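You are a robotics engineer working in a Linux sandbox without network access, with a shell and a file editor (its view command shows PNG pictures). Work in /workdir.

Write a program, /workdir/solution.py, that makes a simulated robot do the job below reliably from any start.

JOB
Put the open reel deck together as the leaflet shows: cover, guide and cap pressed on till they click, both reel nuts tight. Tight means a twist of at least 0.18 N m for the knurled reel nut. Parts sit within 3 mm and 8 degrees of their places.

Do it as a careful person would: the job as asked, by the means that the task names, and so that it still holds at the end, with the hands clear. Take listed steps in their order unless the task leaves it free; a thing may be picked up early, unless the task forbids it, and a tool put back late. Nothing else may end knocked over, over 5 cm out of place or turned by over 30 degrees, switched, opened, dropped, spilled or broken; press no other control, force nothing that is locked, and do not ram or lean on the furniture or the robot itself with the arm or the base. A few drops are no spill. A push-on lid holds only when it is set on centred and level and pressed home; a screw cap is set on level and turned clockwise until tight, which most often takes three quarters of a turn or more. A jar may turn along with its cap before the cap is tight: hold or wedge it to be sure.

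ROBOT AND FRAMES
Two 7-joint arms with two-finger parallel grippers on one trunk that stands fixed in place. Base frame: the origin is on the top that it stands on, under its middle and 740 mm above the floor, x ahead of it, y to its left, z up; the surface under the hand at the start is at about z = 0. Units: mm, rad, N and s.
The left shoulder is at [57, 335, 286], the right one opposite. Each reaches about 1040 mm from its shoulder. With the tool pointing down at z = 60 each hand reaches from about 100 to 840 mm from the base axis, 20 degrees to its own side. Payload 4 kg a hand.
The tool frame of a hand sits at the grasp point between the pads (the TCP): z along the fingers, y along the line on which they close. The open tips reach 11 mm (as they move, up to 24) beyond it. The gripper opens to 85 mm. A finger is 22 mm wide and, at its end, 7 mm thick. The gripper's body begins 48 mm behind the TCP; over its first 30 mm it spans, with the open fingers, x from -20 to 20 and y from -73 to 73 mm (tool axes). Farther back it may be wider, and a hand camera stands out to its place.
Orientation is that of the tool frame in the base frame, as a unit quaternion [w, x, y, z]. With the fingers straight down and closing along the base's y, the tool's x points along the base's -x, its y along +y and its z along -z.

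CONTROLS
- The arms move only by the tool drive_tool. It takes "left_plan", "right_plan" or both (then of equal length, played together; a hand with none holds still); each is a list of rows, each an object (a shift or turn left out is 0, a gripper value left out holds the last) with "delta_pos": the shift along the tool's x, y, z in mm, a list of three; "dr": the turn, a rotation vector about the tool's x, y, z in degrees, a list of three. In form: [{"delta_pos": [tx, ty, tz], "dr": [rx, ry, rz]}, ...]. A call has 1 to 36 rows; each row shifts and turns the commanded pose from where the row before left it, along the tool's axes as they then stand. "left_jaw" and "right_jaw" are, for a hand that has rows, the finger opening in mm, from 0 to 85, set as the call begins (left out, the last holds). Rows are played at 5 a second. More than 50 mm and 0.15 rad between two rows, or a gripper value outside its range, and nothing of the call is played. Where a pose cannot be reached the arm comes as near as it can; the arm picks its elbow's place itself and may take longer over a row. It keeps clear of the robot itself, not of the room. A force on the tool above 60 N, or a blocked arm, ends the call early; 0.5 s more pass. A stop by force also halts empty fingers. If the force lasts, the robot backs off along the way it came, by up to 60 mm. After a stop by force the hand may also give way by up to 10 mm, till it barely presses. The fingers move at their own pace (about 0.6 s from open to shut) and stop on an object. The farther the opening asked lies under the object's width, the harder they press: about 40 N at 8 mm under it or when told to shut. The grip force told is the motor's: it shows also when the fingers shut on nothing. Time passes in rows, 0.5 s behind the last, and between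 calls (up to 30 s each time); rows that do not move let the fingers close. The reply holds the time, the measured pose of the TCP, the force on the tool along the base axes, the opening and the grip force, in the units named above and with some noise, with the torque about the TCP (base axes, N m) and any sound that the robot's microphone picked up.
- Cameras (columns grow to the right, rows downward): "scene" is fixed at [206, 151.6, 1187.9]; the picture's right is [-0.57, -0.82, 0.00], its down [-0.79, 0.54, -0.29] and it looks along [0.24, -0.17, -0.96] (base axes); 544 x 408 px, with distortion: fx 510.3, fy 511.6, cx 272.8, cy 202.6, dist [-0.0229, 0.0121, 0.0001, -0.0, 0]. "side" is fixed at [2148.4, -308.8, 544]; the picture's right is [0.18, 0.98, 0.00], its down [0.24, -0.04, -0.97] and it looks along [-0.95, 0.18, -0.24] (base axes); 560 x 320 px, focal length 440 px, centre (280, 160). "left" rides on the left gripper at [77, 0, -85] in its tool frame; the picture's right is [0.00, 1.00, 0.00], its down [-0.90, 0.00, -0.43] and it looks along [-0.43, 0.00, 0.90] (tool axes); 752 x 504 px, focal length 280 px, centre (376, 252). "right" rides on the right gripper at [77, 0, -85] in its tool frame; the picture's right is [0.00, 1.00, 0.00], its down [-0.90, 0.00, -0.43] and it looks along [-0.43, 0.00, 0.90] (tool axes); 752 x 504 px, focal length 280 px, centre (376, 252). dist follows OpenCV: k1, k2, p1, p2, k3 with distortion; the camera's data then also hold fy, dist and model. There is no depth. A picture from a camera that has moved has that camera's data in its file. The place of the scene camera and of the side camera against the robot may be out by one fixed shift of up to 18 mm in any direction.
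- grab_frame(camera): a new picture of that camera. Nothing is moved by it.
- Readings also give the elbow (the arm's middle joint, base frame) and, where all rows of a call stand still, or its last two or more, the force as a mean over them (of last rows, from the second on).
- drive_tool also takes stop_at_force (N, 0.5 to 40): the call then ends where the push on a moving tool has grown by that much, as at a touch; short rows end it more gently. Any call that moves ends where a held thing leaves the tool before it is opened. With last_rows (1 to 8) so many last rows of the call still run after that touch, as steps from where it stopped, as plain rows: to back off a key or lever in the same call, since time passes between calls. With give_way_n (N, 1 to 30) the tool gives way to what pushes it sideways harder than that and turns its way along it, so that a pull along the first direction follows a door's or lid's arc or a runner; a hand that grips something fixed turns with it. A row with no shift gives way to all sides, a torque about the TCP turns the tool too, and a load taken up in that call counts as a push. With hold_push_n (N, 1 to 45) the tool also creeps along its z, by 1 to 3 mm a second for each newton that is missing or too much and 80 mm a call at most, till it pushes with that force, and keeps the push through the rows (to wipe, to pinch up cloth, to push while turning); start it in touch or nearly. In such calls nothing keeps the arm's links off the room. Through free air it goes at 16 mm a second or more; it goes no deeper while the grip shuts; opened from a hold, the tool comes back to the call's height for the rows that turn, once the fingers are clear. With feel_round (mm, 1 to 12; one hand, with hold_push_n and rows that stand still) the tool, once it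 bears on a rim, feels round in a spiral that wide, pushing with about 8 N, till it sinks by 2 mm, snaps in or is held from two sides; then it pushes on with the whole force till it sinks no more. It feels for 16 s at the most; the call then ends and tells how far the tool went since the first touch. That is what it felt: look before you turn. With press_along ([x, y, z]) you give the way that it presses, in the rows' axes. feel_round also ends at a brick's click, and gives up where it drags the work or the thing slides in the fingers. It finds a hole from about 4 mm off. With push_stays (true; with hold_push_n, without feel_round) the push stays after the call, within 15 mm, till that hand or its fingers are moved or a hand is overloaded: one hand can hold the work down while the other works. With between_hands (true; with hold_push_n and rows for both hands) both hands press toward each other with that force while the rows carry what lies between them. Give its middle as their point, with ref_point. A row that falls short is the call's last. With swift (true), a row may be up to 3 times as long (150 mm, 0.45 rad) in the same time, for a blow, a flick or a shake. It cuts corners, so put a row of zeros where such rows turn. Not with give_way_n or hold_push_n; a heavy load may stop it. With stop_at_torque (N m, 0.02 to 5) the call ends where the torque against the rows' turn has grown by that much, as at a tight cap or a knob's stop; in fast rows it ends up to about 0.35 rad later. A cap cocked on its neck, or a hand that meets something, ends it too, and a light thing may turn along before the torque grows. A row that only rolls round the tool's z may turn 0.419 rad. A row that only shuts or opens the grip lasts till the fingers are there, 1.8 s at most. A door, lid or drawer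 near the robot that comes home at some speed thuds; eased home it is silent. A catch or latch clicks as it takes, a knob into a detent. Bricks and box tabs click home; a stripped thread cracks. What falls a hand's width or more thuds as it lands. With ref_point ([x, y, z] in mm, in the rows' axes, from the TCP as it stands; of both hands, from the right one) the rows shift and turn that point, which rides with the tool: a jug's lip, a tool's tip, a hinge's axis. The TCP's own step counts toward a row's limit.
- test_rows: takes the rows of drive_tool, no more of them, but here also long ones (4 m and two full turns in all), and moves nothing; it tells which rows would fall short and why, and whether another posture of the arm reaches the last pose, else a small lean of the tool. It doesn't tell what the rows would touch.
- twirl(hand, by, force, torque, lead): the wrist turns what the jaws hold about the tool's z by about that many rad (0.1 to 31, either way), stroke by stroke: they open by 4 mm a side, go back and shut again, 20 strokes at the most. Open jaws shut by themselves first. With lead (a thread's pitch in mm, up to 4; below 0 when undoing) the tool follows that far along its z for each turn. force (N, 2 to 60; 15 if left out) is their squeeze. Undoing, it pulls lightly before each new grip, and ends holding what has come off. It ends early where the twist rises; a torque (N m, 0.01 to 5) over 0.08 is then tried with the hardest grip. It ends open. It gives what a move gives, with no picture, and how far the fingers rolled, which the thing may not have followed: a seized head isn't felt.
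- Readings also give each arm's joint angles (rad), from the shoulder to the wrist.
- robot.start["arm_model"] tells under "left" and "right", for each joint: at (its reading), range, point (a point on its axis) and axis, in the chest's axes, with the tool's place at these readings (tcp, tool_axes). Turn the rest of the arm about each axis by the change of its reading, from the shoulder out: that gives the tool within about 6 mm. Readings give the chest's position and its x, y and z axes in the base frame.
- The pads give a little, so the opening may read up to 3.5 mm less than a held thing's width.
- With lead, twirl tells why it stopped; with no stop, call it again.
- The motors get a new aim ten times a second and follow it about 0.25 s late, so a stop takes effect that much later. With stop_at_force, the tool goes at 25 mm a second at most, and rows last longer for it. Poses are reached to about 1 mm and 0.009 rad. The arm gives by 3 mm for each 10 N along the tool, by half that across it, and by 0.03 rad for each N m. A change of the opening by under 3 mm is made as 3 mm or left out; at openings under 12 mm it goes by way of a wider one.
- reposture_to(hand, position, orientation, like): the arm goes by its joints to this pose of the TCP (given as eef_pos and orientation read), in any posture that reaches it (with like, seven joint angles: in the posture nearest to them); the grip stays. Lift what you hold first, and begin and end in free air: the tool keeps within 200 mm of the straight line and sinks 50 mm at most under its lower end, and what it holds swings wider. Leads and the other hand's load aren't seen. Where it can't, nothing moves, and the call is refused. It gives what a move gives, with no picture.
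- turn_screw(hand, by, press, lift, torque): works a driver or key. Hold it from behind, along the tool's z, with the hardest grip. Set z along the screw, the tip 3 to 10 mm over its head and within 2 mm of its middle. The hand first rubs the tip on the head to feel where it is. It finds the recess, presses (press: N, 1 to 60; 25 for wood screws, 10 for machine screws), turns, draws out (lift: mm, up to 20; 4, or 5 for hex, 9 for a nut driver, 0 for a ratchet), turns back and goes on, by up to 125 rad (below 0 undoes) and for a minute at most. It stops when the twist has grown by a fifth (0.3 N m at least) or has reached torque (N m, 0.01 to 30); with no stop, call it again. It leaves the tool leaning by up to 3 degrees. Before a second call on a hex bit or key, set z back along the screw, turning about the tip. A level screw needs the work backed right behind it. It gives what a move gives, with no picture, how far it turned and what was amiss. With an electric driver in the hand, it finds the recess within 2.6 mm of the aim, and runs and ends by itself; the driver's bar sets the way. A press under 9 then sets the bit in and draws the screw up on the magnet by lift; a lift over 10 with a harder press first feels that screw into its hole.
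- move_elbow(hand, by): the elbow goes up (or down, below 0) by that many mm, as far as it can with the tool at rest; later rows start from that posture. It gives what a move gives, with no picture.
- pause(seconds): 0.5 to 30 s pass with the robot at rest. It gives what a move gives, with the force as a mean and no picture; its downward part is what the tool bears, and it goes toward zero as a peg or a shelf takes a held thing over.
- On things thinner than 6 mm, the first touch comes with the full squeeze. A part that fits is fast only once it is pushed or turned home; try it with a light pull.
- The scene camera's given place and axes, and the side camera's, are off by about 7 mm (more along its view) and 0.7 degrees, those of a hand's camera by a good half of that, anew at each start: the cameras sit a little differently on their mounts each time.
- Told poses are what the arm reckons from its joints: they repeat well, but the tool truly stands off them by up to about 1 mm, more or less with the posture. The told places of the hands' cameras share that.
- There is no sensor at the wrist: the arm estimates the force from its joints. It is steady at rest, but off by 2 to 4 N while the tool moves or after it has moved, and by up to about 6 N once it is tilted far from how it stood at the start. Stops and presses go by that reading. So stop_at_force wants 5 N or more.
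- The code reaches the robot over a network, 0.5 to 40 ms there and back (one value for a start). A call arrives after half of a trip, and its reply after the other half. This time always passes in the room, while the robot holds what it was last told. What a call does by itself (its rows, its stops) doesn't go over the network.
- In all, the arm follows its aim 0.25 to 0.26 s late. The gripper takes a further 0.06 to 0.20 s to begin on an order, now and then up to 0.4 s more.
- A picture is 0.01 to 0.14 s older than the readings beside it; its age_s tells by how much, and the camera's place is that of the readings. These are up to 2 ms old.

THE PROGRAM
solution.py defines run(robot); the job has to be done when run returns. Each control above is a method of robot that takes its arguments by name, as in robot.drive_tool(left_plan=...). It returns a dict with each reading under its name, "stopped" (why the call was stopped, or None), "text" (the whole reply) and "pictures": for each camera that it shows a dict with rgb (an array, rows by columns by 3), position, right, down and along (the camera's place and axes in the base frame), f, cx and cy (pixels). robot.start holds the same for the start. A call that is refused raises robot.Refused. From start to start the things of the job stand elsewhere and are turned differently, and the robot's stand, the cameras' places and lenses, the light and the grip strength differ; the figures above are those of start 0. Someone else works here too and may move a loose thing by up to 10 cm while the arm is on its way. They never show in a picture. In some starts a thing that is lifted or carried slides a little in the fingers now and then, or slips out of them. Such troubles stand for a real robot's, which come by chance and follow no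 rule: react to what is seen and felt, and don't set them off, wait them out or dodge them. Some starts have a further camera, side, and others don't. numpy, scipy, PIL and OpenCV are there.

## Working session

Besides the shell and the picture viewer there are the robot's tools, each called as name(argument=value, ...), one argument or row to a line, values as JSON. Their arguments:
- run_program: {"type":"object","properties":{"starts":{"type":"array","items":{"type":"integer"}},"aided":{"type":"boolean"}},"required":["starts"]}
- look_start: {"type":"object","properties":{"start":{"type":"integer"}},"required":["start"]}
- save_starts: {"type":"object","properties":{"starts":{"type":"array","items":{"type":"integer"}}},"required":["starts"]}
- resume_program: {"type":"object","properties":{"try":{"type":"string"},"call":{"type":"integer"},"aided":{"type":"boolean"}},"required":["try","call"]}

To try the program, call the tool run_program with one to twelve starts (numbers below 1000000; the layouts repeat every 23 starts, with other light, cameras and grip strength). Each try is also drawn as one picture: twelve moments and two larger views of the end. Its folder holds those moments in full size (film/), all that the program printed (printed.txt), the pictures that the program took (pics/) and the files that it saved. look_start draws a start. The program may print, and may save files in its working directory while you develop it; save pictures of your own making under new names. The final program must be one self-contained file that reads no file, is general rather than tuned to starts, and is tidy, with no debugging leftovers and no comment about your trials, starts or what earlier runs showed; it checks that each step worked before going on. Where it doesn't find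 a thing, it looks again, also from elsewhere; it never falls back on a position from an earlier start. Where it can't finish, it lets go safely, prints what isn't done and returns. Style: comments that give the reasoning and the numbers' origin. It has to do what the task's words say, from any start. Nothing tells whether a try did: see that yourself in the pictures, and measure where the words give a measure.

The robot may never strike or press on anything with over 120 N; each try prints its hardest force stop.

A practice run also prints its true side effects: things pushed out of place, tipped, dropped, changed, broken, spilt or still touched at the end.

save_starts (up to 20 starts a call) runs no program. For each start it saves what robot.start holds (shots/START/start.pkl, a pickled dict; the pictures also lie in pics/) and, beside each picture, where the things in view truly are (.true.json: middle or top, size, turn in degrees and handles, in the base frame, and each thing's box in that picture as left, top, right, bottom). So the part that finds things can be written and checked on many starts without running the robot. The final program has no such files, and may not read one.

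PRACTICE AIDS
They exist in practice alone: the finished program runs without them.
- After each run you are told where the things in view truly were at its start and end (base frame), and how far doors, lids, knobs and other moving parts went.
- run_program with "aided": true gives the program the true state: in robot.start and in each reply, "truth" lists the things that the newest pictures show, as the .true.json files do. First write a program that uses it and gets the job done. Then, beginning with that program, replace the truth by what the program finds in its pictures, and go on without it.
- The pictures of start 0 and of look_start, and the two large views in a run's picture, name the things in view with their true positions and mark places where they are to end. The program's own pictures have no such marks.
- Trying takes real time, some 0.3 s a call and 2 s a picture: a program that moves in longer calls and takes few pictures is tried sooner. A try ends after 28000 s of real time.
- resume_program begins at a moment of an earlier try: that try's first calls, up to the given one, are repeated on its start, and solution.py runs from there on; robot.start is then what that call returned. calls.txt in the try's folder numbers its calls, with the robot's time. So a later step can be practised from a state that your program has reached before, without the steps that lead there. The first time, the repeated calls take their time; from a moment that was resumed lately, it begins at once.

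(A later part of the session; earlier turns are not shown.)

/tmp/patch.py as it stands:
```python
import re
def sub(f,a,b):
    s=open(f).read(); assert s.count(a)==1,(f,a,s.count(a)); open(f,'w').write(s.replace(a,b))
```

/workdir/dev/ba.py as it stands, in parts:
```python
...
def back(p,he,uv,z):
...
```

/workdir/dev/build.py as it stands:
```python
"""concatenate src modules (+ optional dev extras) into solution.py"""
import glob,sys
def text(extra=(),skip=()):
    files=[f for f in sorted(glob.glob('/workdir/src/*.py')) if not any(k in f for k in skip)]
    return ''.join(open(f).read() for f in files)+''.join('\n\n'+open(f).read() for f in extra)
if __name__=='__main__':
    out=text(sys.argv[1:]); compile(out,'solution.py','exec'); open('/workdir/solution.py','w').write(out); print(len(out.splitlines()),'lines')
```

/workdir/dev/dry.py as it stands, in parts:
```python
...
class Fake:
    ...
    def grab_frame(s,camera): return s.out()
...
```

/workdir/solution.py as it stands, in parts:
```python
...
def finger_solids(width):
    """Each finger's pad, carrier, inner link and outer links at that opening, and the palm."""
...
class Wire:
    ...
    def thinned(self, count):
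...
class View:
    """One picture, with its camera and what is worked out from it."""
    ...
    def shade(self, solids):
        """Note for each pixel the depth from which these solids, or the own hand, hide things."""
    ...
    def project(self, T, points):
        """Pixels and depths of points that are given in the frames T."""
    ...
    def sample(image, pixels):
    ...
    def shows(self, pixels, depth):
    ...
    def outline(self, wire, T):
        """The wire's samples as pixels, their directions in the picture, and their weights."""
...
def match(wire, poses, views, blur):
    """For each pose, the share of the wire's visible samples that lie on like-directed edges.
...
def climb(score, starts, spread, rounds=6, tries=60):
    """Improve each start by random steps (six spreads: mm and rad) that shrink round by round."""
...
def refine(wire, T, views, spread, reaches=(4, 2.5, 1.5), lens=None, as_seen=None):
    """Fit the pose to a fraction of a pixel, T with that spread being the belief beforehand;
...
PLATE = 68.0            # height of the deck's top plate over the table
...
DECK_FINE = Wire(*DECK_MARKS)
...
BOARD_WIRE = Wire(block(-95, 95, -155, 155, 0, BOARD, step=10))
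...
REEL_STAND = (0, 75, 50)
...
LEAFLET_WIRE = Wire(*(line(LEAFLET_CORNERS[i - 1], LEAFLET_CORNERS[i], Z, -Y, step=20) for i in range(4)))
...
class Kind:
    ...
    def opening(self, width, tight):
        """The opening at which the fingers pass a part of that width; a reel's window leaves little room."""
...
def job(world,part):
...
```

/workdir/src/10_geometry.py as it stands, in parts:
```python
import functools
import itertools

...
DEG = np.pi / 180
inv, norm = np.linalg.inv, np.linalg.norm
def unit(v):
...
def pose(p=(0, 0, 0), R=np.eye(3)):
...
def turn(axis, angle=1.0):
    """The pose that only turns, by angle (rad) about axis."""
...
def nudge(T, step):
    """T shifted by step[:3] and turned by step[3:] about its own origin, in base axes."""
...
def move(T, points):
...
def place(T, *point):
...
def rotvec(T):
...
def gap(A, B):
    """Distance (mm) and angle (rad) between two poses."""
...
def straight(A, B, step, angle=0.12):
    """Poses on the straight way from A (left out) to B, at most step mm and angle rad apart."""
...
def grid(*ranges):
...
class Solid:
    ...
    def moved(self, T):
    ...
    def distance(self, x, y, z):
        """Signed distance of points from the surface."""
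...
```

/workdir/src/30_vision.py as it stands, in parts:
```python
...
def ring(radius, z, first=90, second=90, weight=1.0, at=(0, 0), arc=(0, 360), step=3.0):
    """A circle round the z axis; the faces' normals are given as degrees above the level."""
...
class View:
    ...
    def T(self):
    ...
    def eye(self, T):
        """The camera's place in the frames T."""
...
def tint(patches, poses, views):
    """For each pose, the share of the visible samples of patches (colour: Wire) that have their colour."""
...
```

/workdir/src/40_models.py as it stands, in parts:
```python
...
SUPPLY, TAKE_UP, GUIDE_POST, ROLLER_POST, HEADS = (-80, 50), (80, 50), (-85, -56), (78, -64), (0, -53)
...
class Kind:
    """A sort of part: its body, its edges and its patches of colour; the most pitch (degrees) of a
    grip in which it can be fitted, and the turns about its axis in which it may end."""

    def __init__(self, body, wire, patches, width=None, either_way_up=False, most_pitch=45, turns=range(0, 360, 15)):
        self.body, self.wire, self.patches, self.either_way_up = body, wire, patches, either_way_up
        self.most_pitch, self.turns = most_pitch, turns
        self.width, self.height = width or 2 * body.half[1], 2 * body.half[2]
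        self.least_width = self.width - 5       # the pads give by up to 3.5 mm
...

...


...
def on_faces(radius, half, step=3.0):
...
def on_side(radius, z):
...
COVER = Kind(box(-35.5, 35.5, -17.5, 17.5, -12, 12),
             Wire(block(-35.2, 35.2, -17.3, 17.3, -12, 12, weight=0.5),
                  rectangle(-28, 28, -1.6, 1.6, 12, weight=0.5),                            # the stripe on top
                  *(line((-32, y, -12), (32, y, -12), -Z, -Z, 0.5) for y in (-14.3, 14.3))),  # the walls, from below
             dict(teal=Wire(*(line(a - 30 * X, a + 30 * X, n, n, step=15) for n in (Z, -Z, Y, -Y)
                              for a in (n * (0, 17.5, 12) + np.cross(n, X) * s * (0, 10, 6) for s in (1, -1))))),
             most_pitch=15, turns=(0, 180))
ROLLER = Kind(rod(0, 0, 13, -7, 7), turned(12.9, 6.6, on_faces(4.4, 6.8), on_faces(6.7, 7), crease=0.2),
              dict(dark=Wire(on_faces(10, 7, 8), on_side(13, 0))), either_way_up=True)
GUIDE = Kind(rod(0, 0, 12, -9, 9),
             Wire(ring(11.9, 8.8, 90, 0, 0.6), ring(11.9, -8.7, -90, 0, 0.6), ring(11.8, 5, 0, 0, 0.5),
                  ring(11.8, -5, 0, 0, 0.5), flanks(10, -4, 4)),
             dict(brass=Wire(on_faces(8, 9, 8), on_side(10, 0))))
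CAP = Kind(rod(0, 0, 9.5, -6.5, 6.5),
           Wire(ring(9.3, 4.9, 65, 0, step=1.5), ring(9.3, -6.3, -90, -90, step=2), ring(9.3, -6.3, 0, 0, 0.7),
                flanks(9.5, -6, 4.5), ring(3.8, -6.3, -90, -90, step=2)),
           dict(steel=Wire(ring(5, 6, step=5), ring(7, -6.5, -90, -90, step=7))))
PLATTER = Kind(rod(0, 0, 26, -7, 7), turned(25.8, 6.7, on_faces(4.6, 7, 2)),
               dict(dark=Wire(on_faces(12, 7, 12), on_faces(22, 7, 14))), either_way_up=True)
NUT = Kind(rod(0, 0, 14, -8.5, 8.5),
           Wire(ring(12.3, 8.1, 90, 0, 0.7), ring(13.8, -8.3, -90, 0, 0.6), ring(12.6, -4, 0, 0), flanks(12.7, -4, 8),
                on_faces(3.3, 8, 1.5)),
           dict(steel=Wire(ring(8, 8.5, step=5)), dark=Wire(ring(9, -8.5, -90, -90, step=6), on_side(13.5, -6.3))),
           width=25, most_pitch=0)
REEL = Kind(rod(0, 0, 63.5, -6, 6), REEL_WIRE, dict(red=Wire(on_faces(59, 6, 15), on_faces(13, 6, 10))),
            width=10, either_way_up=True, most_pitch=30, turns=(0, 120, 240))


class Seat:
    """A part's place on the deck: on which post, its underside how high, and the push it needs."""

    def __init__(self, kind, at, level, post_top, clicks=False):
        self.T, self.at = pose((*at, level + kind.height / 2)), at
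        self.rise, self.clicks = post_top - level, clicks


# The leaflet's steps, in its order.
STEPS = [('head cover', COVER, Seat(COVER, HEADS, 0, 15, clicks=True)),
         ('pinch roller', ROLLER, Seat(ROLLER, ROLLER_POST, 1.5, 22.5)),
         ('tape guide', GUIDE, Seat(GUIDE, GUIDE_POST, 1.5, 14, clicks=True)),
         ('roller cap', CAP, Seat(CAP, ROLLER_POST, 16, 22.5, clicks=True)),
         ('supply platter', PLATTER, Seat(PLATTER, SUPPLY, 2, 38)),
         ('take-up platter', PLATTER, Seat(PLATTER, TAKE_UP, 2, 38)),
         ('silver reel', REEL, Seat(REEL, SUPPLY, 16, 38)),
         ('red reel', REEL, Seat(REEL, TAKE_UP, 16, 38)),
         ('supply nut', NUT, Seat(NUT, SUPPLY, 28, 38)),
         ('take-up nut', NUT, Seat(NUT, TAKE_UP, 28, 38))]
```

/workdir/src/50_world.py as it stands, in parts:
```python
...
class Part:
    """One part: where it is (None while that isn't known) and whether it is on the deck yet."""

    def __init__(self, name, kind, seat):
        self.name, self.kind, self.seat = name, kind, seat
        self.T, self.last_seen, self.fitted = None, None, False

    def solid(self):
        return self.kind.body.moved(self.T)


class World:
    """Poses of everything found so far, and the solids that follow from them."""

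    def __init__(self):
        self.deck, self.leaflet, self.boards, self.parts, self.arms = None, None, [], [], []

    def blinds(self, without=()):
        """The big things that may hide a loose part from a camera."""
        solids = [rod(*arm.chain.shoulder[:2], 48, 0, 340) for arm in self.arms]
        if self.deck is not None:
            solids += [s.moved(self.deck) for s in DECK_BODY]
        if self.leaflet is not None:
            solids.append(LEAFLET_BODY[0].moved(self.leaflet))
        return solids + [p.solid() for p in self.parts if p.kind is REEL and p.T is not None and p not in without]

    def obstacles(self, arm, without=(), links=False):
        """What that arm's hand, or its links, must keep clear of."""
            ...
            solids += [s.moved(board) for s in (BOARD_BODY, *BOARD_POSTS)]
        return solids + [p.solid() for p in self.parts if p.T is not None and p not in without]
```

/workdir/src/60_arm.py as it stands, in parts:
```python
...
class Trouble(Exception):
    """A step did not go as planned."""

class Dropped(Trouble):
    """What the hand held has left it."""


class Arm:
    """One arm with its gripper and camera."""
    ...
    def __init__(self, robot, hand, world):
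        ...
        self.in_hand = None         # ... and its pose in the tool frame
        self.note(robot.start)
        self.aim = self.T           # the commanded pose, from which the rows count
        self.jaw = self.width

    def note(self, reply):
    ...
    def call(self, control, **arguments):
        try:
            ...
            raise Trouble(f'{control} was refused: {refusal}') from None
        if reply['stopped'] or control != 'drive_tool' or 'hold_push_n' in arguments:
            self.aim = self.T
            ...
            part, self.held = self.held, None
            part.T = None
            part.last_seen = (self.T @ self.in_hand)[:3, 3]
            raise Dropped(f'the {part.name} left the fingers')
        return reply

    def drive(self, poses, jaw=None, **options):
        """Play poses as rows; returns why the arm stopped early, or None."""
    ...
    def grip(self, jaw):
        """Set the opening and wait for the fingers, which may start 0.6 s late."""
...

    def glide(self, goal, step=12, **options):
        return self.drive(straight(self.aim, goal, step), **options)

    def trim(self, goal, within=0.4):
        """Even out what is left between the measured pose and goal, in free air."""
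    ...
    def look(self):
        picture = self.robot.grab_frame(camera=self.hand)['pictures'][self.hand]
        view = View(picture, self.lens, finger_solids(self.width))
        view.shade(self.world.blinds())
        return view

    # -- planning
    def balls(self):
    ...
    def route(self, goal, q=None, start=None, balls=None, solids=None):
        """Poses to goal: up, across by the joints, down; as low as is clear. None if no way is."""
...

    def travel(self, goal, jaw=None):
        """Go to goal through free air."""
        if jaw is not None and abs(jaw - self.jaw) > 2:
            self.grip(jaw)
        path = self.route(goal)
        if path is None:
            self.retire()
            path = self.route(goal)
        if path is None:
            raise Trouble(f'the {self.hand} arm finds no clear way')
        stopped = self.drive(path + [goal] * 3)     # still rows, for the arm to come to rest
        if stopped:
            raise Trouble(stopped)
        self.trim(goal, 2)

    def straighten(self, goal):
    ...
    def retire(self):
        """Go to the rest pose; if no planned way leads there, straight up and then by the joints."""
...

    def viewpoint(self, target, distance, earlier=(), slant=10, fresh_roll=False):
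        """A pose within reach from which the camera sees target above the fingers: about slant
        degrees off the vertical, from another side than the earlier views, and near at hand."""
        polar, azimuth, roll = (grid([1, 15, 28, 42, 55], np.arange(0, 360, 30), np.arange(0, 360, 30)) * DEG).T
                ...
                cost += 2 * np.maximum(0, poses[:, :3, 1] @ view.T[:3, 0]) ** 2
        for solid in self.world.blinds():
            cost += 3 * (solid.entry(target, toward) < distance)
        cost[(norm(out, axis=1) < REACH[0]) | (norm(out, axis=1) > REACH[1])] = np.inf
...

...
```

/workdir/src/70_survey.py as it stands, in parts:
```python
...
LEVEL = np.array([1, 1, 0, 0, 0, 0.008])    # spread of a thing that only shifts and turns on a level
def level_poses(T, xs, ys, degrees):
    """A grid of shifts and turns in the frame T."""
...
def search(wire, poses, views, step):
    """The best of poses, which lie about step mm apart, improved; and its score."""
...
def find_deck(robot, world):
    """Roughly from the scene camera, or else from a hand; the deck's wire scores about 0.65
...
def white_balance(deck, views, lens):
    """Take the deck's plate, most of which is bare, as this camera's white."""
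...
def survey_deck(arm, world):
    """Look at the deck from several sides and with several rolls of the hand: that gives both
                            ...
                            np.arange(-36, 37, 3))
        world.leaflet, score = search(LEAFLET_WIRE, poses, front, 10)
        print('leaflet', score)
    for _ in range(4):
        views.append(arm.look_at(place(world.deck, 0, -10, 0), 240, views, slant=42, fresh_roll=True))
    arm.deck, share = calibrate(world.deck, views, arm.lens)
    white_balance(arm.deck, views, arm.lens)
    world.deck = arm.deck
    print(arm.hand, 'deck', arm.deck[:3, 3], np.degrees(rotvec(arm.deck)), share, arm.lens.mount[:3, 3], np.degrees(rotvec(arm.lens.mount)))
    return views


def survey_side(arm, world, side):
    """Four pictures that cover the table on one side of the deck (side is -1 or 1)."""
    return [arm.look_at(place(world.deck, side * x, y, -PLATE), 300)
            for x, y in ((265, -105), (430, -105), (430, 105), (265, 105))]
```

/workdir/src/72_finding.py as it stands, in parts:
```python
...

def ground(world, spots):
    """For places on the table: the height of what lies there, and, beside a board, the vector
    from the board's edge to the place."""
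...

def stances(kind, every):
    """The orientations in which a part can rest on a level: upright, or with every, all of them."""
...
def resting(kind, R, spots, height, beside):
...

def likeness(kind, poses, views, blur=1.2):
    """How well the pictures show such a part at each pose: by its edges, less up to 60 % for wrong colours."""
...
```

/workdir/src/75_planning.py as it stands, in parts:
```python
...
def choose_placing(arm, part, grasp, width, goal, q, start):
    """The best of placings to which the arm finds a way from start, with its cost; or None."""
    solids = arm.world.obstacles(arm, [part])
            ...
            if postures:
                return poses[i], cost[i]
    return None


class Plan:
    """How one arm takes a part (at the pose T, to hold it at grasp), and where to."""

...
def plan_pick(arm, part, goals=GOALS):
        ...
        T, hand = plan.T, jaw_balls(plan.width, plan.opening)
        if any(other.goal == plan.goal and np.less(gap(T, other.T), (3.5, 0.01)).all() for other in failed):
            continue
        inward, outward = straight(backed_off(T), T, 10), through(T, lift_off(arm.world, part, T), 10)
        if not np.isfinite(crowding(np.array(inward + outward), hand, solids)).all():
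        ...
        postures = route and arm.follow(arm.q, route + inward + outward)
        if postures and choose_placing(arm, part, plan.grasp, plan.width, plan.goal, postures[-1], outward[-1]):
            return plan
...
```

```bash
cd /workdir; cat > /tmp/p.py <<'EOF'
exec(open('/tmp/patch.py').read())
f='src/40_models.py'
sub(f,'''    """A sort of part: its body, its edges and its patches of colour; the most pitch (degrees) of a
    grip in which it can be fitted, and the turns about its axis in which it may end."""

    def __init__(self, body, wire, patches, width=None, either_way_up=False, most_pitch=45, turns=range(0, 360, 15)):
        self.body, self.wire, self.patches, self.either_way_up = body, wire, patches, either_way_up
        self.most_pitch, self.turns = most_pitch, turns
''','''    """A sort of part: its body, its edges, its patches of colour and the score that these usually
    reach on it; the most pitch (degrees) of a grip in which it can be fitted, and the turns about
    its axis in which it may end."""

    def __init__(self, body, wire, patches, usual, width=None, either_way_up=False, most_pitch=45,
                 turns=range(0, 360, 15)):
        self.body, self.wire, self.patches, self.usual = body, wire, patches, usual
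        self.either_way_up, self.most_pitch, self.turns = either_way_up, most_pitch, turns
''')
sub(f,"             most_pitch=15, turns=(0, 180))","             0.6, most_pitch=15, turns=(0, 180))")
sub(f,"on_side(13, 0))), either_way_up=True)","on_side(13, 0))), 0.72, either_way_up=True)")
sub(f,"on_side(10, 0))))","on_side(10, 0))), 0.52)")
sub(f,"ring(7, -6.5, -90, -90, step=7))))","ring(7, -6.5, -90, -90, step=7))), 0.48)")
sub(f,"on_faces(22, 7, 14))), either_way_up=True)","on_faces(22, 7, 14))), 0.68, either_way_up=True)")
sub(f,"           width=25, most_pitch=0)","           0.66, width=25, most_pitch=0)")
sub(f,"            width=10, either_way_up=True","            0.68, width=10, either_way_up=True")
s=open(f).read(); i=s.index('class Seat:')
open(f,'w').write(s[:i]+'''class Seat:
    """A part's place on the deck: on which post, its underside how high, and whether it clicks."""

    def __init__(self, kind, at, level, post_top, clicks=False):
        self.T, self.rise, self.clicks = pose((*at, level + kind.height / 2)), post_top - level, clicks


# The leaflet's steps by their numbers; within a step the order is free.
STEPS = [(2, 'head cover', COVER, Seat(COVER, HEADS, 0, 15, clicks=True)),
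         (3, 'pinch roller', ROLLER, Seat(ROLLER, ROLLER_POST, 1.5, 22.5)),
         (3, 'tape guide', GUIDE, Seat(GUIDE, GUIDE_POST, 1.5, 14, clicks=True)),
         (4, 'roller cap', CAP, Seat(CAP, ROLLER_POST, 16, 22.5, clicks=True)),
         (5, 'supply platter', PLATTER, Seat(PLATTER, SUPPLY, 2, 38)),
         (5, 'take-up platter', PLATTER, Seat(PLATTER, TAKE_UP, 2, 38)),
         (6, 'silver reel', REEL, Seat(REEL, SUPPLY, 16, 38)),
         (6, 'red reel', REEL, Seat(REEL, TAKE_UP, 16, 38)),
         (7, 'supply nut', NUT, Seat(NUT, SUPPLY, 28, 38)),
         (7, 'take-up nut', NUT, Seat(NUT, TAKE_UP, 28, 38))]
''')
f='src/50_world.py'
sub(f,'''    def __init__(self, name, kind, seat):
        self.name, self.kind, self.seat = name, kind, seat
        self.T, self.last_seen, self.fitted = None, None, False

    def solid(self):
        return self.kind.body.moved(self.T)
''','''    def __init__(self, step, name, kind, seat):
        self.step, self.name, self.kind, self.seat = step, name, kind, seat
        self.T, self.last_seen, self.fitted = None, None, False
        self.seen_by = None         # the arm that has measured T from close by
        self.shunned = []           # poses of the hand from which a grip has failed

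    def solid(self):
        return self.kind.body.moved(self.T)

    def lose(self, T):
        """It is no longer where it was known to be, at T."""
        self.T, self.last_seen, self.seen_by = None, T[:3, 3], None
''')
sub(f,'''    def __init__(self):
        self.deck, self.leaflet, self.boards, self.parts, self.arms = None, None, [], [], []
''','''    def __init__(self):
        self.deck, self.leaflet, self.boards, self.arms = None, None, [], []
        self.parts = [Part(*step) for step in STEPS]

    def known(self, without=()):
        return [part for part in self.parts if part.T is not None and part not in without]

    def arms_near(self, point):
        return sorted(self.arms, key=lambda arm: norm(arm.chain.shoulder - point))
''')
sub(f,"[p.solid() for p in self.parts if p.kind is REEL and p.T is not None and p not in without]","[part.solid() for part in self.known(without) if part.kind is REEL]")
sub(f,"[p.solid() for p in self.parts if p.T is not None and p not in without]","[part.solid() for part in self.known(without)]")
f='src/60_arm.py'
sub(f,'''            part.T = None
            part.last_seen = (self.T @ self.in_hand)[:3, 3]
''','''            part.lose(self.T @ self.in_hand)
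''')
sub(f,'''        if reply['stopped'] or control''','''        self.snapped |= 'heard: snap' in reply['text']
        if reply['stopped'] or control''')
sub(f,'''        self.note(robot.start)
''','''        self.snapped = False        # whether a snap was heard since this was last cleared
        self.note(robot.start)
''')
sub(f,'''    def travel(self, goal, jaw=None):
        """Go to goal through free air."""
        if jaw is not None and abs(jaw - self.jaw) > 2:
            self.grip(jaw)
        path = self.route(goal)
        if path is None:
            self.retire()
            path = self.route(goal)
        if path is None:
            raise Trouble(f'the {self.hand} arm finds no clear way')
        stopped = self.drive(path + [goal] * 3)     # still rows, for the arm to come to rest
        if stopped:
            raise Trouble(stopped)
        self.trim(goal, 2)
''','''    def travel(self, *goals):
        """Go through free air to the first of goals to which there is a way; from the rest pose, if need be."""
        for other in self.world.arms:
            if other is not self:
                other.retire()
        path = next(filter(None, map(self.route, goals)), None)
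        if path is None:
            self.retire()
            path = next(filter(None, map(self.route, goals)), None)
        if path is None:
            raise Trouble(f'the {self.hand} arm finds no clear way')
        stopped = self.drive(path + path[-1:] * 3)      # still rows, for the arm to come to rest
        if stopped:
            raise Trouble(stopped)
        self.trim(path[-1], 2)
''')
sub(f,'''    def viewpoint(self, target, distance, earlier=(), slant=10, fresh_roll=False):
        """A pose within reach from which the camera sees target above the fingers: about slant
        degrees off the vertical, from another side than the earlier views, and near at hand."""''','''    def viewpoints(self, target, distance, earlier=(), slant=10, fresh_roll=False, along=None):
        """Poses within reach from which the camera sees target above the fingers, the best first: about
        slant degrees off the vertical, from another side than the earlier views, and near at hand."""''')
sub(f,'''        for solid in self.world.blinds():
            cost += 3''','''        if along is not None:
            cost += 12 * (0.6 - np.abs(toward @ along)).clip(0)
        for solid in self.world.blinds():
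            cost += 3''')
sub(f,'''                    return poses[i]
        raise Trouble(f'the {self.hand} hand finds no place to look from')

    def look_at(self, target, distance, earlier=(), **wishes):
        self.travel(self.viewpoint(target, distance, earlier, **wishes))
''','''                    yield poses[i]

    def look_at(self, target, distance, earlier=(), **wishes):
        self.travel(*itertools.islice(self.viewpoints(target, distance, earlier, **wishes), 8))
''')
f='src/75_planning.py'
sub(f,'''        if any(other.goal == plan.goal and np.less(gap(T, other.T), (3.5, 0.01)).all() for other in failed):
            continue
''','''        if (any(other.goal == plan.goal and np.less(gap(T, other.T), (3.5, 0.01)).all() for other in failed)
                or any(np.less(gap(T, other), (12, 0.4)).all() for other in part.shunned)):
            continue
''')
EOF
python3 /tmp/p.py; grep -n "last = max" -B8 -A4 src/60_arm.py | head -20; grep -n "p.seat.at\|Part(\*s)" dev/*.py
```

```text
224-
225-
226-def eased(poses, step):
227-    """Pick rows from closely spaced poses, at most step mm apart and gentler at both ends."""
228-    cost = np.cumsum([0] + [max(d / step, a / 0.11) for d, a in map(gap, poses[:-1], poses[1:])])
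229-    rows, last = [], 0
230-    while last < len(poses) - 1:
231-        pace = min(1, 0.3 + 0.4 * min(cost[last], cost[-1] - cost[last]))
232:        last = max(last + 1, np.searchsorted(cost, cost[last] + pace, 'right') - 1)
233-        rows.append(poses[last])
234-    return rows
dev/tworld.py:14:    world.parts=[Part(*s) for s in STEPS]
dev/tworld.py:18:        c.sort(key=lambda t:place(inv(D),*t['centre'])[0]*p.seat.at[0])
```

```bash
cd /workdir; cat > /tmp/p.py <<'EOF'
exec(open('/tmp/patch.py').read())
f='src/60_arm.py'
sub(f,'''        for other in self.world.arms:
            if other is not self:
                other.retire()
        path = next''','''        path = next''')
sub(f,'''    def look_at(self, target, distance, earlier=(), **wishes):
''','''    def take_turn(self):
        """Only one arm is over the table at a time."""
        for other in self.world.arms:
            if other is not self:
                other.retire()

    def look_at(self, target, distance, earlier=(), **wishes):
        self.take_turn()
''')
sub(f,'''        view = View(picture, self.lens, finger_solids(self.width))
        view.shade(self.world.blinds())
        return view
''','''        return View(picture, self.lens, finger_solids(self.width))
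''')
f='src/50_world.py'
sub(f,'''"""The big things that may hide a loose part from a camera."""''','''"""What may hide a part from a camera."""''')
sub(f,"[part.solid() for part in self.known(without) if part.kind is REEL]","[part.solid() for part in self.known(without)]")
sub(f,'''    def obstacles(self''','''    def shaded(self, views, *without):
        """The views, told what hides what; the parts that are looked for hide nothing."""
        for view in views:
            view.shade(self.blinds(without))
        return views

    def obstacles(self''')
f='src/70_survey.py'
sub(f,"search(LEAFLET_WIRE, poses, front, 10)\n        print('leaflet', score)\n","search(LEAFLET_WIRE, poses, front, 10)\n")
sub(f,"world.leaflet, score =","world.leaflet, _ =")
sub(f,'''    print(arm.hand, 'deck', arm.deck[:3, 3], np.degrees(rotvec(arm.deck)), share, arm.lens.mount[:3, 3], np.degrees(rotvec(arm.lens.mount)))
    return views
''','')
sub(f,'''    white_balance(arm.deck''','''    if share < 0.6:     # nine in ten of the samples find their edge when the fit is right
        raise Trouble(f'the {arm.hand} camera does not make out the deck')
    white_balance(arm.deck''')
sub(f,'''    return [arm.look_at(place(world.deck, side * x, y, -PLATE), 300)
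            for x, y in ((265, -105), (430, -105), (430, 105), (265, 105))]
''','''    return [arm.look_at(place(world.deck, side * x, y, -PLATE), 300)
            for x, y in ((265, -105), (430, -105), (430, 105), (265, 105))]


def find_board(world, side, views):
    """The board on that side. Its wire is the same both ways round; its reel stands toward the back."""
    poses = level_poses(world.deck @ pose(-PLATE * Z), side * np.arange(250, 430, 6), np.arange(-150, 151, 6),
                        np.arange(-24, 25, 2))
    board, _ = search(BOARD_WIRE, poses, world.shaded(views), 6)
    return refine(BOARD_WIRE, board, views, 3 * LEVEL)[0]
''')
sub('dev/tworld.py',"p.seat.at[0]","p.seat.T[0,3]")
s=open('src/72_finding.py').read(); i=s.index('def likeness')
open('src/72_finding.py','w').write(s[:i]+'''def guesses(world, part, spots, views, every):
    """The poses in which the part may rest at spots: on the table, a board or the deck, on its
    post or stand, and with every also on top of a fitted part."""
    kind, (height, beside) = part.kind, ground(world, spots)
    layers = [(spots, height, beside)]
    for other in world.known([part]):
        if every and other.fitted:
            on = other.solid().distance(spots[:, 0], spots[:, 1], other.T[2, 3]) < 0
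            layers.append((spots[on], 0 * height[on] + other.solid().high[2], beside[on]))
    spots, height, beside = map(np.concatenate, zip(*layers))
    poses = [world.deck @ pose(h * Z) @ part.seat.T for h in np.arange(0, part.seat.rise + 2, 2)]
    poses += [board @ pose(REEL_STAND) for board in world.boards if kind is REEL]
    poses = [T @ stances(kind, False) for T in poses if norm(spots[:, :2] - T[:2, 3], axis=1).min() < 10]
    if kind is not REEL:    # most places have the wrong colour for it, however it lies
        keep = tint(kind.patches, pose(spots * (1, 1, 0) + (height + kind.height / 2)[:, None] * Z), views) > 0.12
        spots, height, beside = spots[keep], height[keep], beside[keep]
    poses = np.concatenate(poses + [resting(kind, R, spots, height, beside) for R in stances(kind, every)])
    for other in world.known([part]):
        poses = poses[other.solid().distance(*poses[:, :3, 3].T) > 3]
    return poses


def colour_fit(part, poses, views):
    """Wrong colours take up to 60 % off a score. The silver reel mirrors its surroundings: it only has to be not red."""
    share = tint(part.kind.patches, poses, views)
    return 0.4 + 0.6 * (1 - share if part.name == 'silver reel' else share)


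def likeness(part, poses, views):
    """How well the pictures show the part at each pose; about 1 where it is."""
    return match(part.kind.wire, poses, views, 1.2) * colour_fit(part, poses, views) / part.kind.usual


def improved(part, starts, views, spread=(1.2, 1.2, 0.4, 0.04, 0.04, 0.05)):
    """The starts moved to where the likeness is greatest, and that likeness, the best first."""
    turning = min(1, 25 / part.kind.body.half[0])   # a big part's rim goes a long way for a small turn
    return climb(lambda T: likeness(part, T, views), starts, spread * np.repeat([1, turning], 3), 5, 40)


def sightings(world, part, spots, views, every, count):
    """The count likeliest poses of the part at spots, with their likeness, the best first."""
    poses = guesses(world, part, spots, world.shaded(views, part), every)
    if not len(poses):
        return []
    colour = colour_fit(part, poses, views)
    keep = np.argsort(-colour)[:max(200, (colour > 0.55).sum())]
    scores = match(part.kind.wire.thinned(70), poses[keep], views, 2.2) * colour[keep]
    found = []
    for T, score in zip(*improved(part, distinct(poses[keep], scores, 3 * count + 6), views)):
        if all(norm(T[:3, 3] - other[:3, 3]) > part.kind.body.half[1] for other, _ in found):
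            found.append((T, score))
    return found[:count]


def distinct(poses, scores, count):
    """The best poses that differ from each other by 7 mm or by 40 degrees of their axis."""
    poses, best = poses[np.argsort(-scores)[:3000]], []
    while len(poses) and len(best) < count:
        best.append(poses[0])
        poses = poses[(norm(poses[:, :3, 3] - best[-1][:3, 3], axis=1) > 7) | (poses[:, :3, 2] @ best[-1][:3, 2] < 0.77)]
    return best


def disc(centre, radius, step):
    spots = grid(*[np.arange(-(radius // step), radius // step + 1) * step] * 2, [0])
    return centre * (1, 1, 0) + spots[norm(spots, axis=1) <= radius]


def settled(kind, T, views):
    """T fitted finely. Tilts are measured to about 2 degrees, and a part on a board's edge leans
    by 9 or more: so less than 6 is taken as none."""
    T, _ = refine(kind.wire, T, views, (1.5, 1.5, 0.7, 0.05, 0.05, 0.05), (2.5, 1.5))
    up = unit(T[2, :3] * (np.abs(T[2, :3]) > 0.1))
    T = nudge(T, np.r_[0, 0, 0, np.cross(T[:3, :3] @ up, Z)])
    return refine(kind.wire, T, views, (1, 1, 0.5, 0, 0, 0.02), (1.5,))[0]


def hole_end(kind, T, views):
    """Guide and cap have a hole at one end only. Below 0 if the pictures show it at the lower end
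    of T, above 0 if at the upper, and 0 if they show no end. The hole is at most 0.4 times as
    bright as the face round it; the middle of a closed end, at least 0.7 times."""
    middle, face, votes = disc(np.zeros(3), 3.5, 0.7), ring(6.5, 0, step=1.5)[:, :3], 0
    for view, end in itertools.product(views, (-1, 1)):
        centre = end * kind.height / 2 * Z
        pixels, depth = view.project(T, centre + np.vstack([middle, face]))
        if end * unit(view.eye(T) - centre)[2] > 0.38 and view.shows(pixels, depth).mean() > 0.85:
            light = view.sample(view.rgb, pixels).mean(1) + 1
            votes += end * np.log(0.56 * np.percentile(light[len(middle):], 15) / np.percentile(light[:len(middle)], 15))
    return votes


def inspect(arm, part, T):
    """Measure the part, which should be near T, from close by: from two sides, or up to four while
    there is doubt. Returns whether it is there."""
    world, kind, views = arm.world, part.kind, []
    for _ in range(4):
        doubted_end = T[:3, 2] if len(views) > 1 and kind in (GUIDE, CAP) else None
        views.append(arm.look_at(T[:3, 3], 230 if kind is REEL else 175, views, slant=30, along=doubted_end))
        if len(views) < 2:
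            continue
        found = sightings(world, part, disc(T[:3, 3], 14, 2), views, True, 1)
        if not found or found[0][1] < HINT:
            return False
        T, score = settled(kind, found[0][0], views), found[0][1]
        hole = hole_end(kind, T, views) if kind in (GUIDE, CAP) else -1
        if score > SURE and abs(hole) > 0.3:
            break
    if score < LIKELY:
        return False
    upside_down = hole > 0 or (T[2, 2] < -0.1 and (kind.either_way_up or hole == 0))
    part.T, part.seen_by = T @ turn(X, np.pi * upside_down), arm
    take_stock(world, part, views)
    return True


def take_stock(world, centre, views):
    """Measure the neighbours of the part centre anew: the fingers will pass within millimetres of
    them, each arm reckons a little differently, and someone may have moved one."""
    for i, board in enumerate(world.boards):
        T, share = refine(BOARD_WIRE, board, world.shaded(views), 1.5 * LEVEL, (3, 1.5))
        if share > 0.5:
            world.boards[i] = T
    for part in world.known([centre]):
        if not part.fitted and norm(part.T[:3, 3] - centre.T[:3, 3]) < 160:
            (T,), (score,) = improved(part, [part.T], world.shaded(views, part))
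            if score > LIKELY:
                part.T = settled(part.kind, T, views)
            elif score < HINT:
                for T, score in sightings(world, part, disc(part.T[:3, 3], MOVED, 3), views, False, 1):
                    if score > SURE:
                        part.T, part.seen_by = T, None


def track_down(world, part):
    """Search the table for a part, outward from where it was last seen."""
    centres = grid(np.arange(130, 900, 180), np.arange(-720, 721, 180), [0])
    start = world.deck[:3, 3] if part.last_seen is None else part.last_seen
    for centre in [start * (1, 1, 0), *sorted(centres, key=lambda centre: norm(centre - start))]:
        arm, views = world.arms_near(centre)[0], []
        try:
            for _ in range(2):
                views.append(arm.look_at(centre + ground(world, centre[None])[0] * Z, 270, views, slant=20))
            for T, score in sightings(world, part, disc(centre, 135, 3), views, True, 3):
                if score > HINT and inspect(arm, part, T):
                    return
        except Trouble:     # not every place can be looked at
            continue
    raise GiveUp(f'the {part.name} is nowhere to be seen')


def survey(robot, world):
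    """Find the deck, the leaflet, the boards and, roughly, the parts; those that stay hidden are
    searched for when their turn comes."""
    for arm in world.arms:
        arm.retire()
    find_deck(robot, world)
    sides = []
    for arm in world.arms:
        survey_deck(arm, world)
        side = np.sign(arm.chain.shoulder[1] * world.deck[1, 0])
        views = survey_side(arm, world, side)
        world.boards.append(find_board(world, side, views))
        sides.append((move(world.deck, grid(side * np.arange(170, 545, 4), np.arange(-245, 230, 4), [-PLATE])), views))
    # The plainest come first: their places are then ruled out for the others.
    for kind in (REEL, PLATTER, COVER, ROLLER, NUT, GUIDE, CAP):
        for part in (part for part in world.parts if part.kind is kind):
            found = [found for spots, views in sides for found in sightings(world, part, spots, views, kind is GUIDE, 1)]
            T, score = max(found, key=lambda found: found[1], default=(None, 0))
            part.T = T if score > HINT else None
''')
sub('src/72_finding.py','''
def ground(''','''
HINT, LIKELY, SURE = 0.42, 0.62, 0.8    # steps of likeness: worth a closer look, taken for it, beyond doubt
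MOVED = 112                             # someone may move a thing by up to 10 cm


def ground(''')
sub('src/60_arm.py','''class Dropped(Trouble):
    """What the hand held has left it."""
''','''class GiveUp(Exception):
    """The job cannot be finished."""
''')
sub('src/60_arm.py',"raise Dropped(","raise Trouble(")
EOF
python3 /tmp/p.py
cat > src/80_handling.py <<'EOF'


# ---------------------------------------------------------------------------
# Picking parts up and fitting them.
# ---------------------------------------------------------------------------

TOUCH = 8               # N: twice what the force reading is off by
CLICK_PUSHES = (20, 30, 42)     # N: push fits go home under 6 to 30
TWIST = 0.3             # N m for the nuts, which have to hold 0.18
LEAD = 1.25             # mm a turn of their thread


def last_look(arm, part):
    """Before the fingers go in: is the part still there? If so, its pose is corrected by this nearest view."""
    views = arm.world.shaded([arm.look()], part)
    if views[0].shows(*views[0].project(part.T, part.kind.balls[:, :3])).mean() < 0.4:
        return True
    (T,), (score,) = improved(part, [part.T], views, np.array([1, 1, 0.2, 0, 0, 0.04]))
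    if score < HINT or gap(T, part.T)[0] > 3:
        return False
    part.T, _ = refine(part.kind.wire, part.T, views, (0.7, 0.7, 0.2, 0, 0, 0.02), (4, 2.5, 1.5))
    return True


def pick(plan, part):
    """Take the part as planned, and lift it clear."""
    arm, held_at = plan.arm, inv(part.T) @ plan.T
    arm.grip(plan.opening)
    arm.travel(backed_off(plan.T))
    before = part.T
    if last_look(arm, part):
        T = part.T @ held_at
    else:   # one view may deceive, so a part that several find in its old place is taken after all
        if not inspect(arm, part, before):
            part.lose(before)
        if part.T is None or norm(part.T[:3, 3] - before[:3, 3]) > 2 or part.kind in (COVER, REEL):
            raise Trouble(f'the {part.name} has been moved')
        T = plan.T
        arm.travel(backed_off(T))
    part.shunned.append(T)
    part.seen_by = None
    arm.glide(backed_off(T, 28))
    arm.trim(backed_off(T, 28))
    if arm.glide(T, 4, stop_at_force=TOUCH + 2) and gap(arm.T, T)[0] > 2.5:
        arm.glide(backed_off(T))
        raise Trouble(f'the fingers met something on their way to the {part.name}')
    arm.shut()
    if not plan.width - 5 < arm.width < plan.width + 2.5:
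        arm.release(plan.opening)
        raise Trouble(f'the fingers shut on {arm.width} mm instead of on the {part.name}')
    way_up = through(arm.aim, lift_off(arm.world, part, T), 5)
    arm.held, arm.in_hand, part.T = part, inv(plan.grasp), None
    if arm.drive(way_up, stop_at_force=2 * TOUCH):
        arm.release(plan.opening)
        raise Trouble(f'the {part.name} does not come free')
    part.shunned.clear()


def check_hold(arm, view):
    """Measure how the part sits in the fingers. It can slide along the pads and turn between them.
    One view hardly tells how far away it is, so the least slide that fits is taken."""
    part, views = arm.held, arm.world.shaded([view])
    x, z, angle = grid(np.arange(-9, 9.1, 1.5), np.arange(-9, 12.1, 1.5), np.arange(-32, 33, 4) * DEG).T
    pivot = pose(14 * Z)
    poses = arm.T @ pivot @ pose(x[:, None] * X + z[:, None] * Z) @ turn(Y, angle) @ inv(pivot) @ arm.in_hand
    shift = poses[:, :3, 3] - (arm.T @ arm.in_hand)[:3, 3]
    scores = match(part.kind.wire, poses, views, 1.5) / part.kind.usual
    best = np.argmax(scores - 0.015 * norm(shift * (2, 2, 1), axis=1) - 0.5 * np.abs(angle))
    if scores[best] > HINT:
        T, _ = refine(part.kind.wire, poses[best], views, (0.6, 0.6, 0.8, 0.02, 0.02, 0.02), (3, 1.5))
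        arm.in_hand = inv(arm.T) @ T


def check_deck(arm, view):
    """Make sure that the deck is where it was; its marks are seen from nearer than in the survey."""
    world = arm.world
    view.shade([part.solid() for part in world.known()] + [arm.held.kind.body.moved(arm.T @ arm.in_hand)])
    in_view = view.outline(DECK_FINE, arm.deck)[2].sum()
    T, share = refine(DECK_FINE, arm.deck, [view], (0.5, 0.5, 0, 0, 0, 0.002))
    return in_view, T, share


def bring(arm, plan):
    """Carry the part over its place for the plan's goal; or, if it has slid too far for that, over
    a spot on the plate. Returns the goal and the part's pose there."""
    part = arm.held
    for _ in range(4):
        grasp = inv(arm.in_hand)
        pitch = np.arccos(np.clip(-grasp[2, 2], -1, 1)) / DEG
        fits = {SEAT: plan.goal == SEAT and pitch < part.kind.most_pitch + 6, UPRIGHT: pitch < 68, LYING: 50 < pitch < 145,
                INVERTED: pitch > 120}
        choices = ((goal, choose_placing(arm, part, grasp, plan.width, goal, arm.q, arm.aim)) for goal in GOALS if fits[goal])
        goal, P = next(((goal, P) for goal, P in choices if P is not None), (None, None))
        if goal is None:
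            break
        arm.travel(pose(20 * Z) @ hover(part, goal) @ P @ grasp)
        view = arm.look()
        check_hold(arm, view)
        check_deck(arm, view)
        if np.less(gap(inv(grasp), arm.in_hand), (3, 4 * DEG)).all():
            return goal, P
    raise Trouble(f'there is no way to put the {part.name} down')


def lower(arm, goal, P):
    """Lower the part from its waiting place to the pose P and 4 mm on, till it touches."""
    over = hover(arm.held, goal) @ P @ inv(arm.in_hand)
    arm.drive(straight(arm.aim, over, 8) + [over] * 2)
    arm.trim(over, 0.3)
    arm.glide(pose(-4 * Z * (goal == SEAT)) @ P @ inv(arm.in_hand), 2, stop_at_force=TOUCH)


def push_down(arm, force, **options):
    arm.drive([arm.aim] * 8, hold_push_n=force, press_along=(-arm.aim[2, :3]).tolist(), **options)


def press_home(arm):
    """Push ever harder till the snap is heard."""
    for force in CLICK_PUSHES:
        if not arm.snapped:
            push_down(arm, force)
    return arm.snapped


def tighten(arm):
    """Screw the nut down till it takes TWIST; its thread is 5 turns long."""
    for _ in range(5):
        stopped = arm.call('twirl', hand=arm.hand, by=20, lead=LEAD, torque=TWIST, force=15)['stopped']
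        if stopped:
            return 'nothing' not in stopped
    return False


def put_on(arm, P):
    """Put the held part on its post and make it fast; returns whether that was felt or heard to work."""
    part = arm.held
    # A nut stops 6 mm up, where the thread begins, and 10.5 mm up on the spindle's tip; a push fit, 1.5 mm up.
    entered = 8 if part.kind is NUT else 3.5

    def height():
        return (arm.T @ arm.in_hand)[2, 3] - P[2, 3]
    arm.snapped = False
    lower(arm, SEAT, P)
    if height() > entered - 1:
        push_down(arm, 10, feel_round=4)
    if height() > entered and not arm.snapped:
        arm.glide(hover(part, SEAT) @ P @ inv(arm.in_hand), 5)
        raise Trouble(f'the {part.name} does not go onto its post')
    if part.kind is NUT:
        arm.held = None
        return tighten(arm)
    return not part.seat.clicks or press_home(arm)


def is_seated(arm, part):
    """Whether the part, as last measured, is well within the 3 mm and 8 degrees of its place."""
    seat = inv(arm.deck @ part.seat.T) @ part.T
    return norm(seat[:3, 3]) < 2.5 and seat[2, 2] > np.cos(6 * DEG)


def deliver(arm, plan):
    """Bring the held part to its seat or to a spot on the plate, let go, and see where it is."""
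    part = arm.held
    goal, P = bring(arm, plan)
    if goal == SEAT:
        fast = put_on(arm, P)
    else:
        lower(arm, goal, P)
    arm.release(part.kind.opening(plan.width, tight=True))
    part.T = P
    if not inspect(arm, part, P):
        part.lose(P)
    elif goal == SEAT:
        part.fitted = fast and is_seated(arm, part)
EOF
cat > src/90_job.py <<'EOF'


# ---------------------------------------------------------------------------
# The job.
# ---------------------------------------------------------------------------

def measured_plan(arm, part, goals):
    """That arm's plan for the part, after a close look of its own."""
    arm.take_turn()
    if part.seen_by is not arm and not inspect(arm, part, part.T):
        part.lose(part.T)
        raise Trouble(f'the {part.name} is not where it was')
    return plan_pick(arm, part, goals)


def best_plan(world, part, goals=GOALS):
    """The nearer arm's plan, unless that is dear and the other arm has a cheaper one."""
    first, second = sorted(world.arms_near(part.T[:3, 3]), key=lambda arm: arm is not part.seen_by)
    plan = measured_plan(first, part, goals)
    if plan and plan.cost < 15:
        return plan
    second.take_turn()
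    other = plan_pick(second, part, goals)
    if other and (plan is None or other.cost < plan.cost - 2):
        return measured_plan(second, part, goals) or measured_plan(first, part, goals)
    return plan and measured_plan(first, part, goals)


def next_part(world):
    """The part whose turn it is. Within a step, a reel that lies on the deck goes first, for it is
    under the other one's place."""
    waiting = [part for part in world.parts if not part.fitted]
    return min(waiting, key=lambda part: (part.step, part.T is None or part.T[2, 3] < PLATE), default=None)


def advance(world, part):
    """One pick and one placing for the sake of that part."""
    if part.T is None:
        track_down(world, part)
    for twin in world.known([part]):    # platters and nuts go to the nearer spindle
        seat = world.deck @ part.seat.T
        if (twin.kind is part.kind is not REEL and not twin.fitted and part.seen_by is None
                and gap(twin.T, seat)[0] < gap(part.T, seat)[0]):
            part.T, twin.T = twin.T, part.T
    plan = best_plan(world, part)
    if plan is None:
        reels = [reel for reel in world.known([part]) if reel.kind is REEL and not reel.fitted]
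        reel = min(reels, key=lambda reel: gap(reel.T, part.T)[0], default=None)
        if part.shunned or reel is None or gap(reel.T, part.T)[0] > 160:
            part.shunned, part.seen_by = [], None
            raise Trouble(f'no hand gets at the {part.name}')
        part, plan = reel, best_plan(world, reel, [UPRIGHT])
        if plan is None:
            raise Trouble(f'no hand gets at the {reel.name}, which is in the way')
    pick(plan, part)
    for _ in range(3):
        try:
            return deliver(plan.arm, plan)
        except Trouble as trouble:
            if plan.arm.held is None:
                raise
            print(f'{trouble}; trying again')
    plan.goal = UPRIGHT
    deliver(plan.arm, plan)


def let_go(world):
    """Set down whatever a hand still holds, gently and where it is."""
    for arm in world.arms:
        if arm.held:
            arm.glide(pose(-(arm.T @ arm.in_hand)[2, 3] * Z) @ arm.aim, 4, stop_at_force=TOUCH)
            arm.release(arm.width + 10)


def run(robot):
    world = World()
    world.arms = [Arm(robot, hand, world) for hand in ('right', 'left')]
    try:
        survey(robot, world)
        picks = collections.Counter()
        while part := next_part(world):
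            picks[part] += 1
            if picks[part] > 10:
                raise GiveUp(f'the {part.name} could not be fitted')
            try:
                advance(world, part)
            except Trouble as trouble:
                print(f'{trouble}; trying again')
                let_go(world)
    except (GiveUp, Trouble) as trouble:
        print(trouble)
    for arm in world.arms:
        arm.retire()
    missing = [part.name for part in world.parts if not part.fitted]
    print('Not done: ' + ', '.join(missing) if missing else 'The deck is put together.')
EOF
cat > /tmp/p.py <<'EOF'
exec(open('/tmp/patch.py').read())
sub('src/10_geometry.py','import functools\n','import collections\nimport functools\n')
sub('src/60_arm.py','''    def glide(self''','''    def shut(self):
        self.drive([self.aim] * 6, 0)

    def release(self, opening):
        """Open the fingers and draw them straight back."""
        if self.held:
            self.held.lose(self.T @ self.in_hand)
        self.held = None
        self.grip(opening)
        self.glide(backed_off(self.aim))

    def glide(self''')
sub('src/75_planning.py','''    """The best of placings to which the arm finds a way from start, with its cost; or None."""''','''    """The best of placings to which the arm finds a way from start; or None."""''')
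sub('src/75_planning.py',"return poses[i], cost[i]","return poses[i]")
sub('src/75_planning.py',"postures[-1], outward[-1]):","postures[-1], outward[-1]) is not None:")
EOF
python3 /tmp/p.py; python3 dev/build.py; python3 -m pyflakes solution.py 2>&1 | head
```

```text
1757 lines
python3.13: No module named pyflakes
```

```bash
cd /workdir; df -h . | tail -1; ls runs/013_start11/pics | head -8; ls runs/013_start11/pics | wc -l; head -12 runs/013_start11/calls.txt; cat > dev/trace.py <<'EOF'
import pickle, time, copy
np.set_printoptions(precision=1,suppress=True,linewidth=200)
KINDS={'head cover':COVER,'rubber pinch roller':ROLLER,'brass tape guide':GUIDE,'roller cap':CAP,'reel platter':PLATTER,'knurled reel nut':NUT,'silver tape reel':REEL,'empty red reel':REEL}
S=dict(truth=None,n=0,rec=[],views=[],t0=time.process_time())
def tilt(T): return round(np.degrees(np.arccos(np.clip(T[2,2],-1,1))))
def vs(part,T):
    c=[t for t in S['truth'] or [] if KINDS.get(t['name']) is part.kind]
    if not c or T is None: return ''
    t=min(c,key=lambda t:norm(np.array(t['centre'])-T[:3,3])); return f"true-est {np.array(t['centre'])-T[:3,3]} tilt {t['tilt']}"
def state(world):
    return dict(deck=world.deck,leaflet=world.leaflet,boards=list(world.boards),parts=[(p.T,p.fitted,p.last_seen,list(p.shunned)) for p in world.parts],
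      arms=[dict(deck=a.deck,mount=a.lens.mount,gains=a.lens.gains,T=a.T,aim=a.aim,q=a.q,width=a.width,jaw=a.jaw,held=a.held and a.held.name,in_hand=a.in_hand) for a in world.arms])
_look=Arm.look
def look(self):
    r=self.robot.grab_frame(camera=self.hand); S['truth']=r.get('truth'); S['n']+=1; p=r['pictures'][self.hand]
    S['views'].append(dict(picture={k:v for k,v in p.items() if k!='rgb'},hand=self.hand,width=self.width,truth=S['truth']))
    return View(p,self.lens,finger_solids(self.width))
Arm.look=look
def wrap(name,after,record=False):
    f=globals()[name]
    def g(*a,**k):
        w=a[0] if isinstance(a[0],World) else a[0].world if isinstance(a[0],Arm) else a[0].arm.world if isinstance(a[0],Plan) else None
        n=S['n']; st=state(w) if record else None
        try: r=f(*a,**k)
        finally:
            if record: S['rec'].append(dict(fn=name,state=st,views=(n,S['n']),args=[x.name if isinstance(x,Part) else x.hand if isinstance(x,Arm) else x if isinstance(x,np.ndarray) else None for x in a]))
        after(r,*a,**k); return r
    globals()[name]=g
def now(arm): return f"t{arm.reply['time']:.0f} #{S['n']}"
def rel(arm,part): P=inv(arm.deck@part.seat.T)@arm.T@arm.in_hand; return f'{P[:3,3]} F {arm.force}'
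_s=sightings
def sightings(*a):
    r=_s(*a); S['last']=[round(s,2) for _,s in r]; return r
_h=hole_end
def hole_end(*a):
    r=_h(*a); S['hole']=round(r,1); return r
_ts=take_stock
def take_stock(w,*a):
    keep=S['last']; before=[p.T for p in w.parts]; _ts(w,*a); S['last']=keep
    for p,T in zip(w.parts,before):
        if T is not None and p.T is not None and gap(T,p.T)[0]>4: print('   neighbour moved',p.name,round(gap(T,p.T)[0]),vs(p,p.T))
wrap('inspect',lambda r,arm,part,T:print(f"  inspect {arm.hand[0]} {part.name} {r} {S['last']} n{S['n']-S['rec'][-1]['views'][0]}",*([f"shift {gap(T,part.T)[0]:.1f} tilt {tilt(part.T)}",f"hole {S['hole']}"*(part.kind in(CAP,GUIDE))] if r else []),vs(part,part.T if r else T),now(arm)),True)
wrap('plan_pick',lambda r,arm,part,goals=None:print(f'{part.name}: {arm.hand}',r and f"{r.goal} pitch {180-tilt(r.grasp)} w {r.width:.0f}/{r.opening:.0f} cost {r.cost:.0f}"),True)
_ll=last_look
def last_look(arm,part):
    T=part.T; r=_ll(arm,part)
    if not r or gap(T,part.T)[0]>1.2: print('  last look',r,part.T[:3,3]-T[:3,3],vs(part,part.T),now(arm))
    return r
wrap('last_look',lambda *a:None,True)
_ch=check_hold
def check_hold(arm,view):
    G=arm.in_hand; S['part']=arm.held; _ch(arm,view)
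    print(f'  hold w {arm.width} d {arm.in_hand[:3,3]-G[:3,3]} r {np.degrees(rotvec(arm.in_hand@inv(G)))}',vs(arm.held,arm.T@arm.in_hand),now(arm))
wrap('check_hold',lambda *a:None,True)
if 'DECKLOG' in globals() or True:
    wrap('check_deck',lambda r,arm,view:r and print(f'  deck n {r[0]:.0f} share {r[2]:.2f} d {place(inv(arm.deck@arm.held.seat.T)@r[1]@arm.held.seat.T,0,0,0)[:2]}'))
wrap('lower',lambda r,arm,goal,P:print(f'  lower {goal}',(inv(P)@arm.T@arm.in_hand)[:3,3] if goal!=SEAT else rel(arm,S['part']),'touch'*bool(arm.reply['stopped'])))
wrap('push_down',lambda r,arm,force,**k:print(f'  {"feel" if k else "push"} {force}',rel(arm,S['part']),'SNAP'*arm.snapped,(arm.reply['stopped'] or '').split(': ',1)[-1][:50]))
_call=Arm.call
def call(self,control,**k):
    try: return _call(self,control,**k)
    finally:
        r=self.reply; heard=[l for l in r['text'].split('\n') if l.startswith('heard') and 'snap' not in l]
        if heard: print('  ',heard,now(self))
        if control=='twirl': print('  twirl',rel(self,S['part']),[l for l in r['text'].split('\n') if not l.startswith(('left_','right_','time','chest','hardest','stops so')) and 'joints allow' not in l],np.round(r[self.hand+'_ft_torque'],2).tolist())
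Arm.call=call
wrap('survey',lambda r,robot,world:print('survey',[f'{p.name}: {vs(p,p.T) if 0 else "?"}' for p in world.parts if p.T is None],now(world.arms[0]),'cpu',round(time.process_time()-S['t0'])))
_run=run
def run(robot):
    try: _run(robot)
    finally:
        pickle.dump(dict(rec=S['rec'],views=S['views']),open('trace.pkl','wb')); print('cpu',round(time.process_time()-S['t0']),'pics',S['n'])
EOF
python3 dev/build.py dev/trace.py
```

```text
/dev/vda        252G  2.5G   79G   3% /
000_left.json
000_left.png
000_right.json
000_right.png
000_scene.json
000_scene.png
000_side.json
000_side.png
124
1 7.8 s drive_tool
2 9.1 s drive_tool
3 13.1 s reposture_to
4 20.9 s drive_tool
5 22.4 s reposture_to
6 22.5 s grab_frame
7 29.1 s drive_tool
8 29.2 s grab_frame
9 33.2 s drive_tool
10 33.2 s grab_frame
11 41.1 s drive_tool
12 42.0 s drive_tool
1831 lines
```

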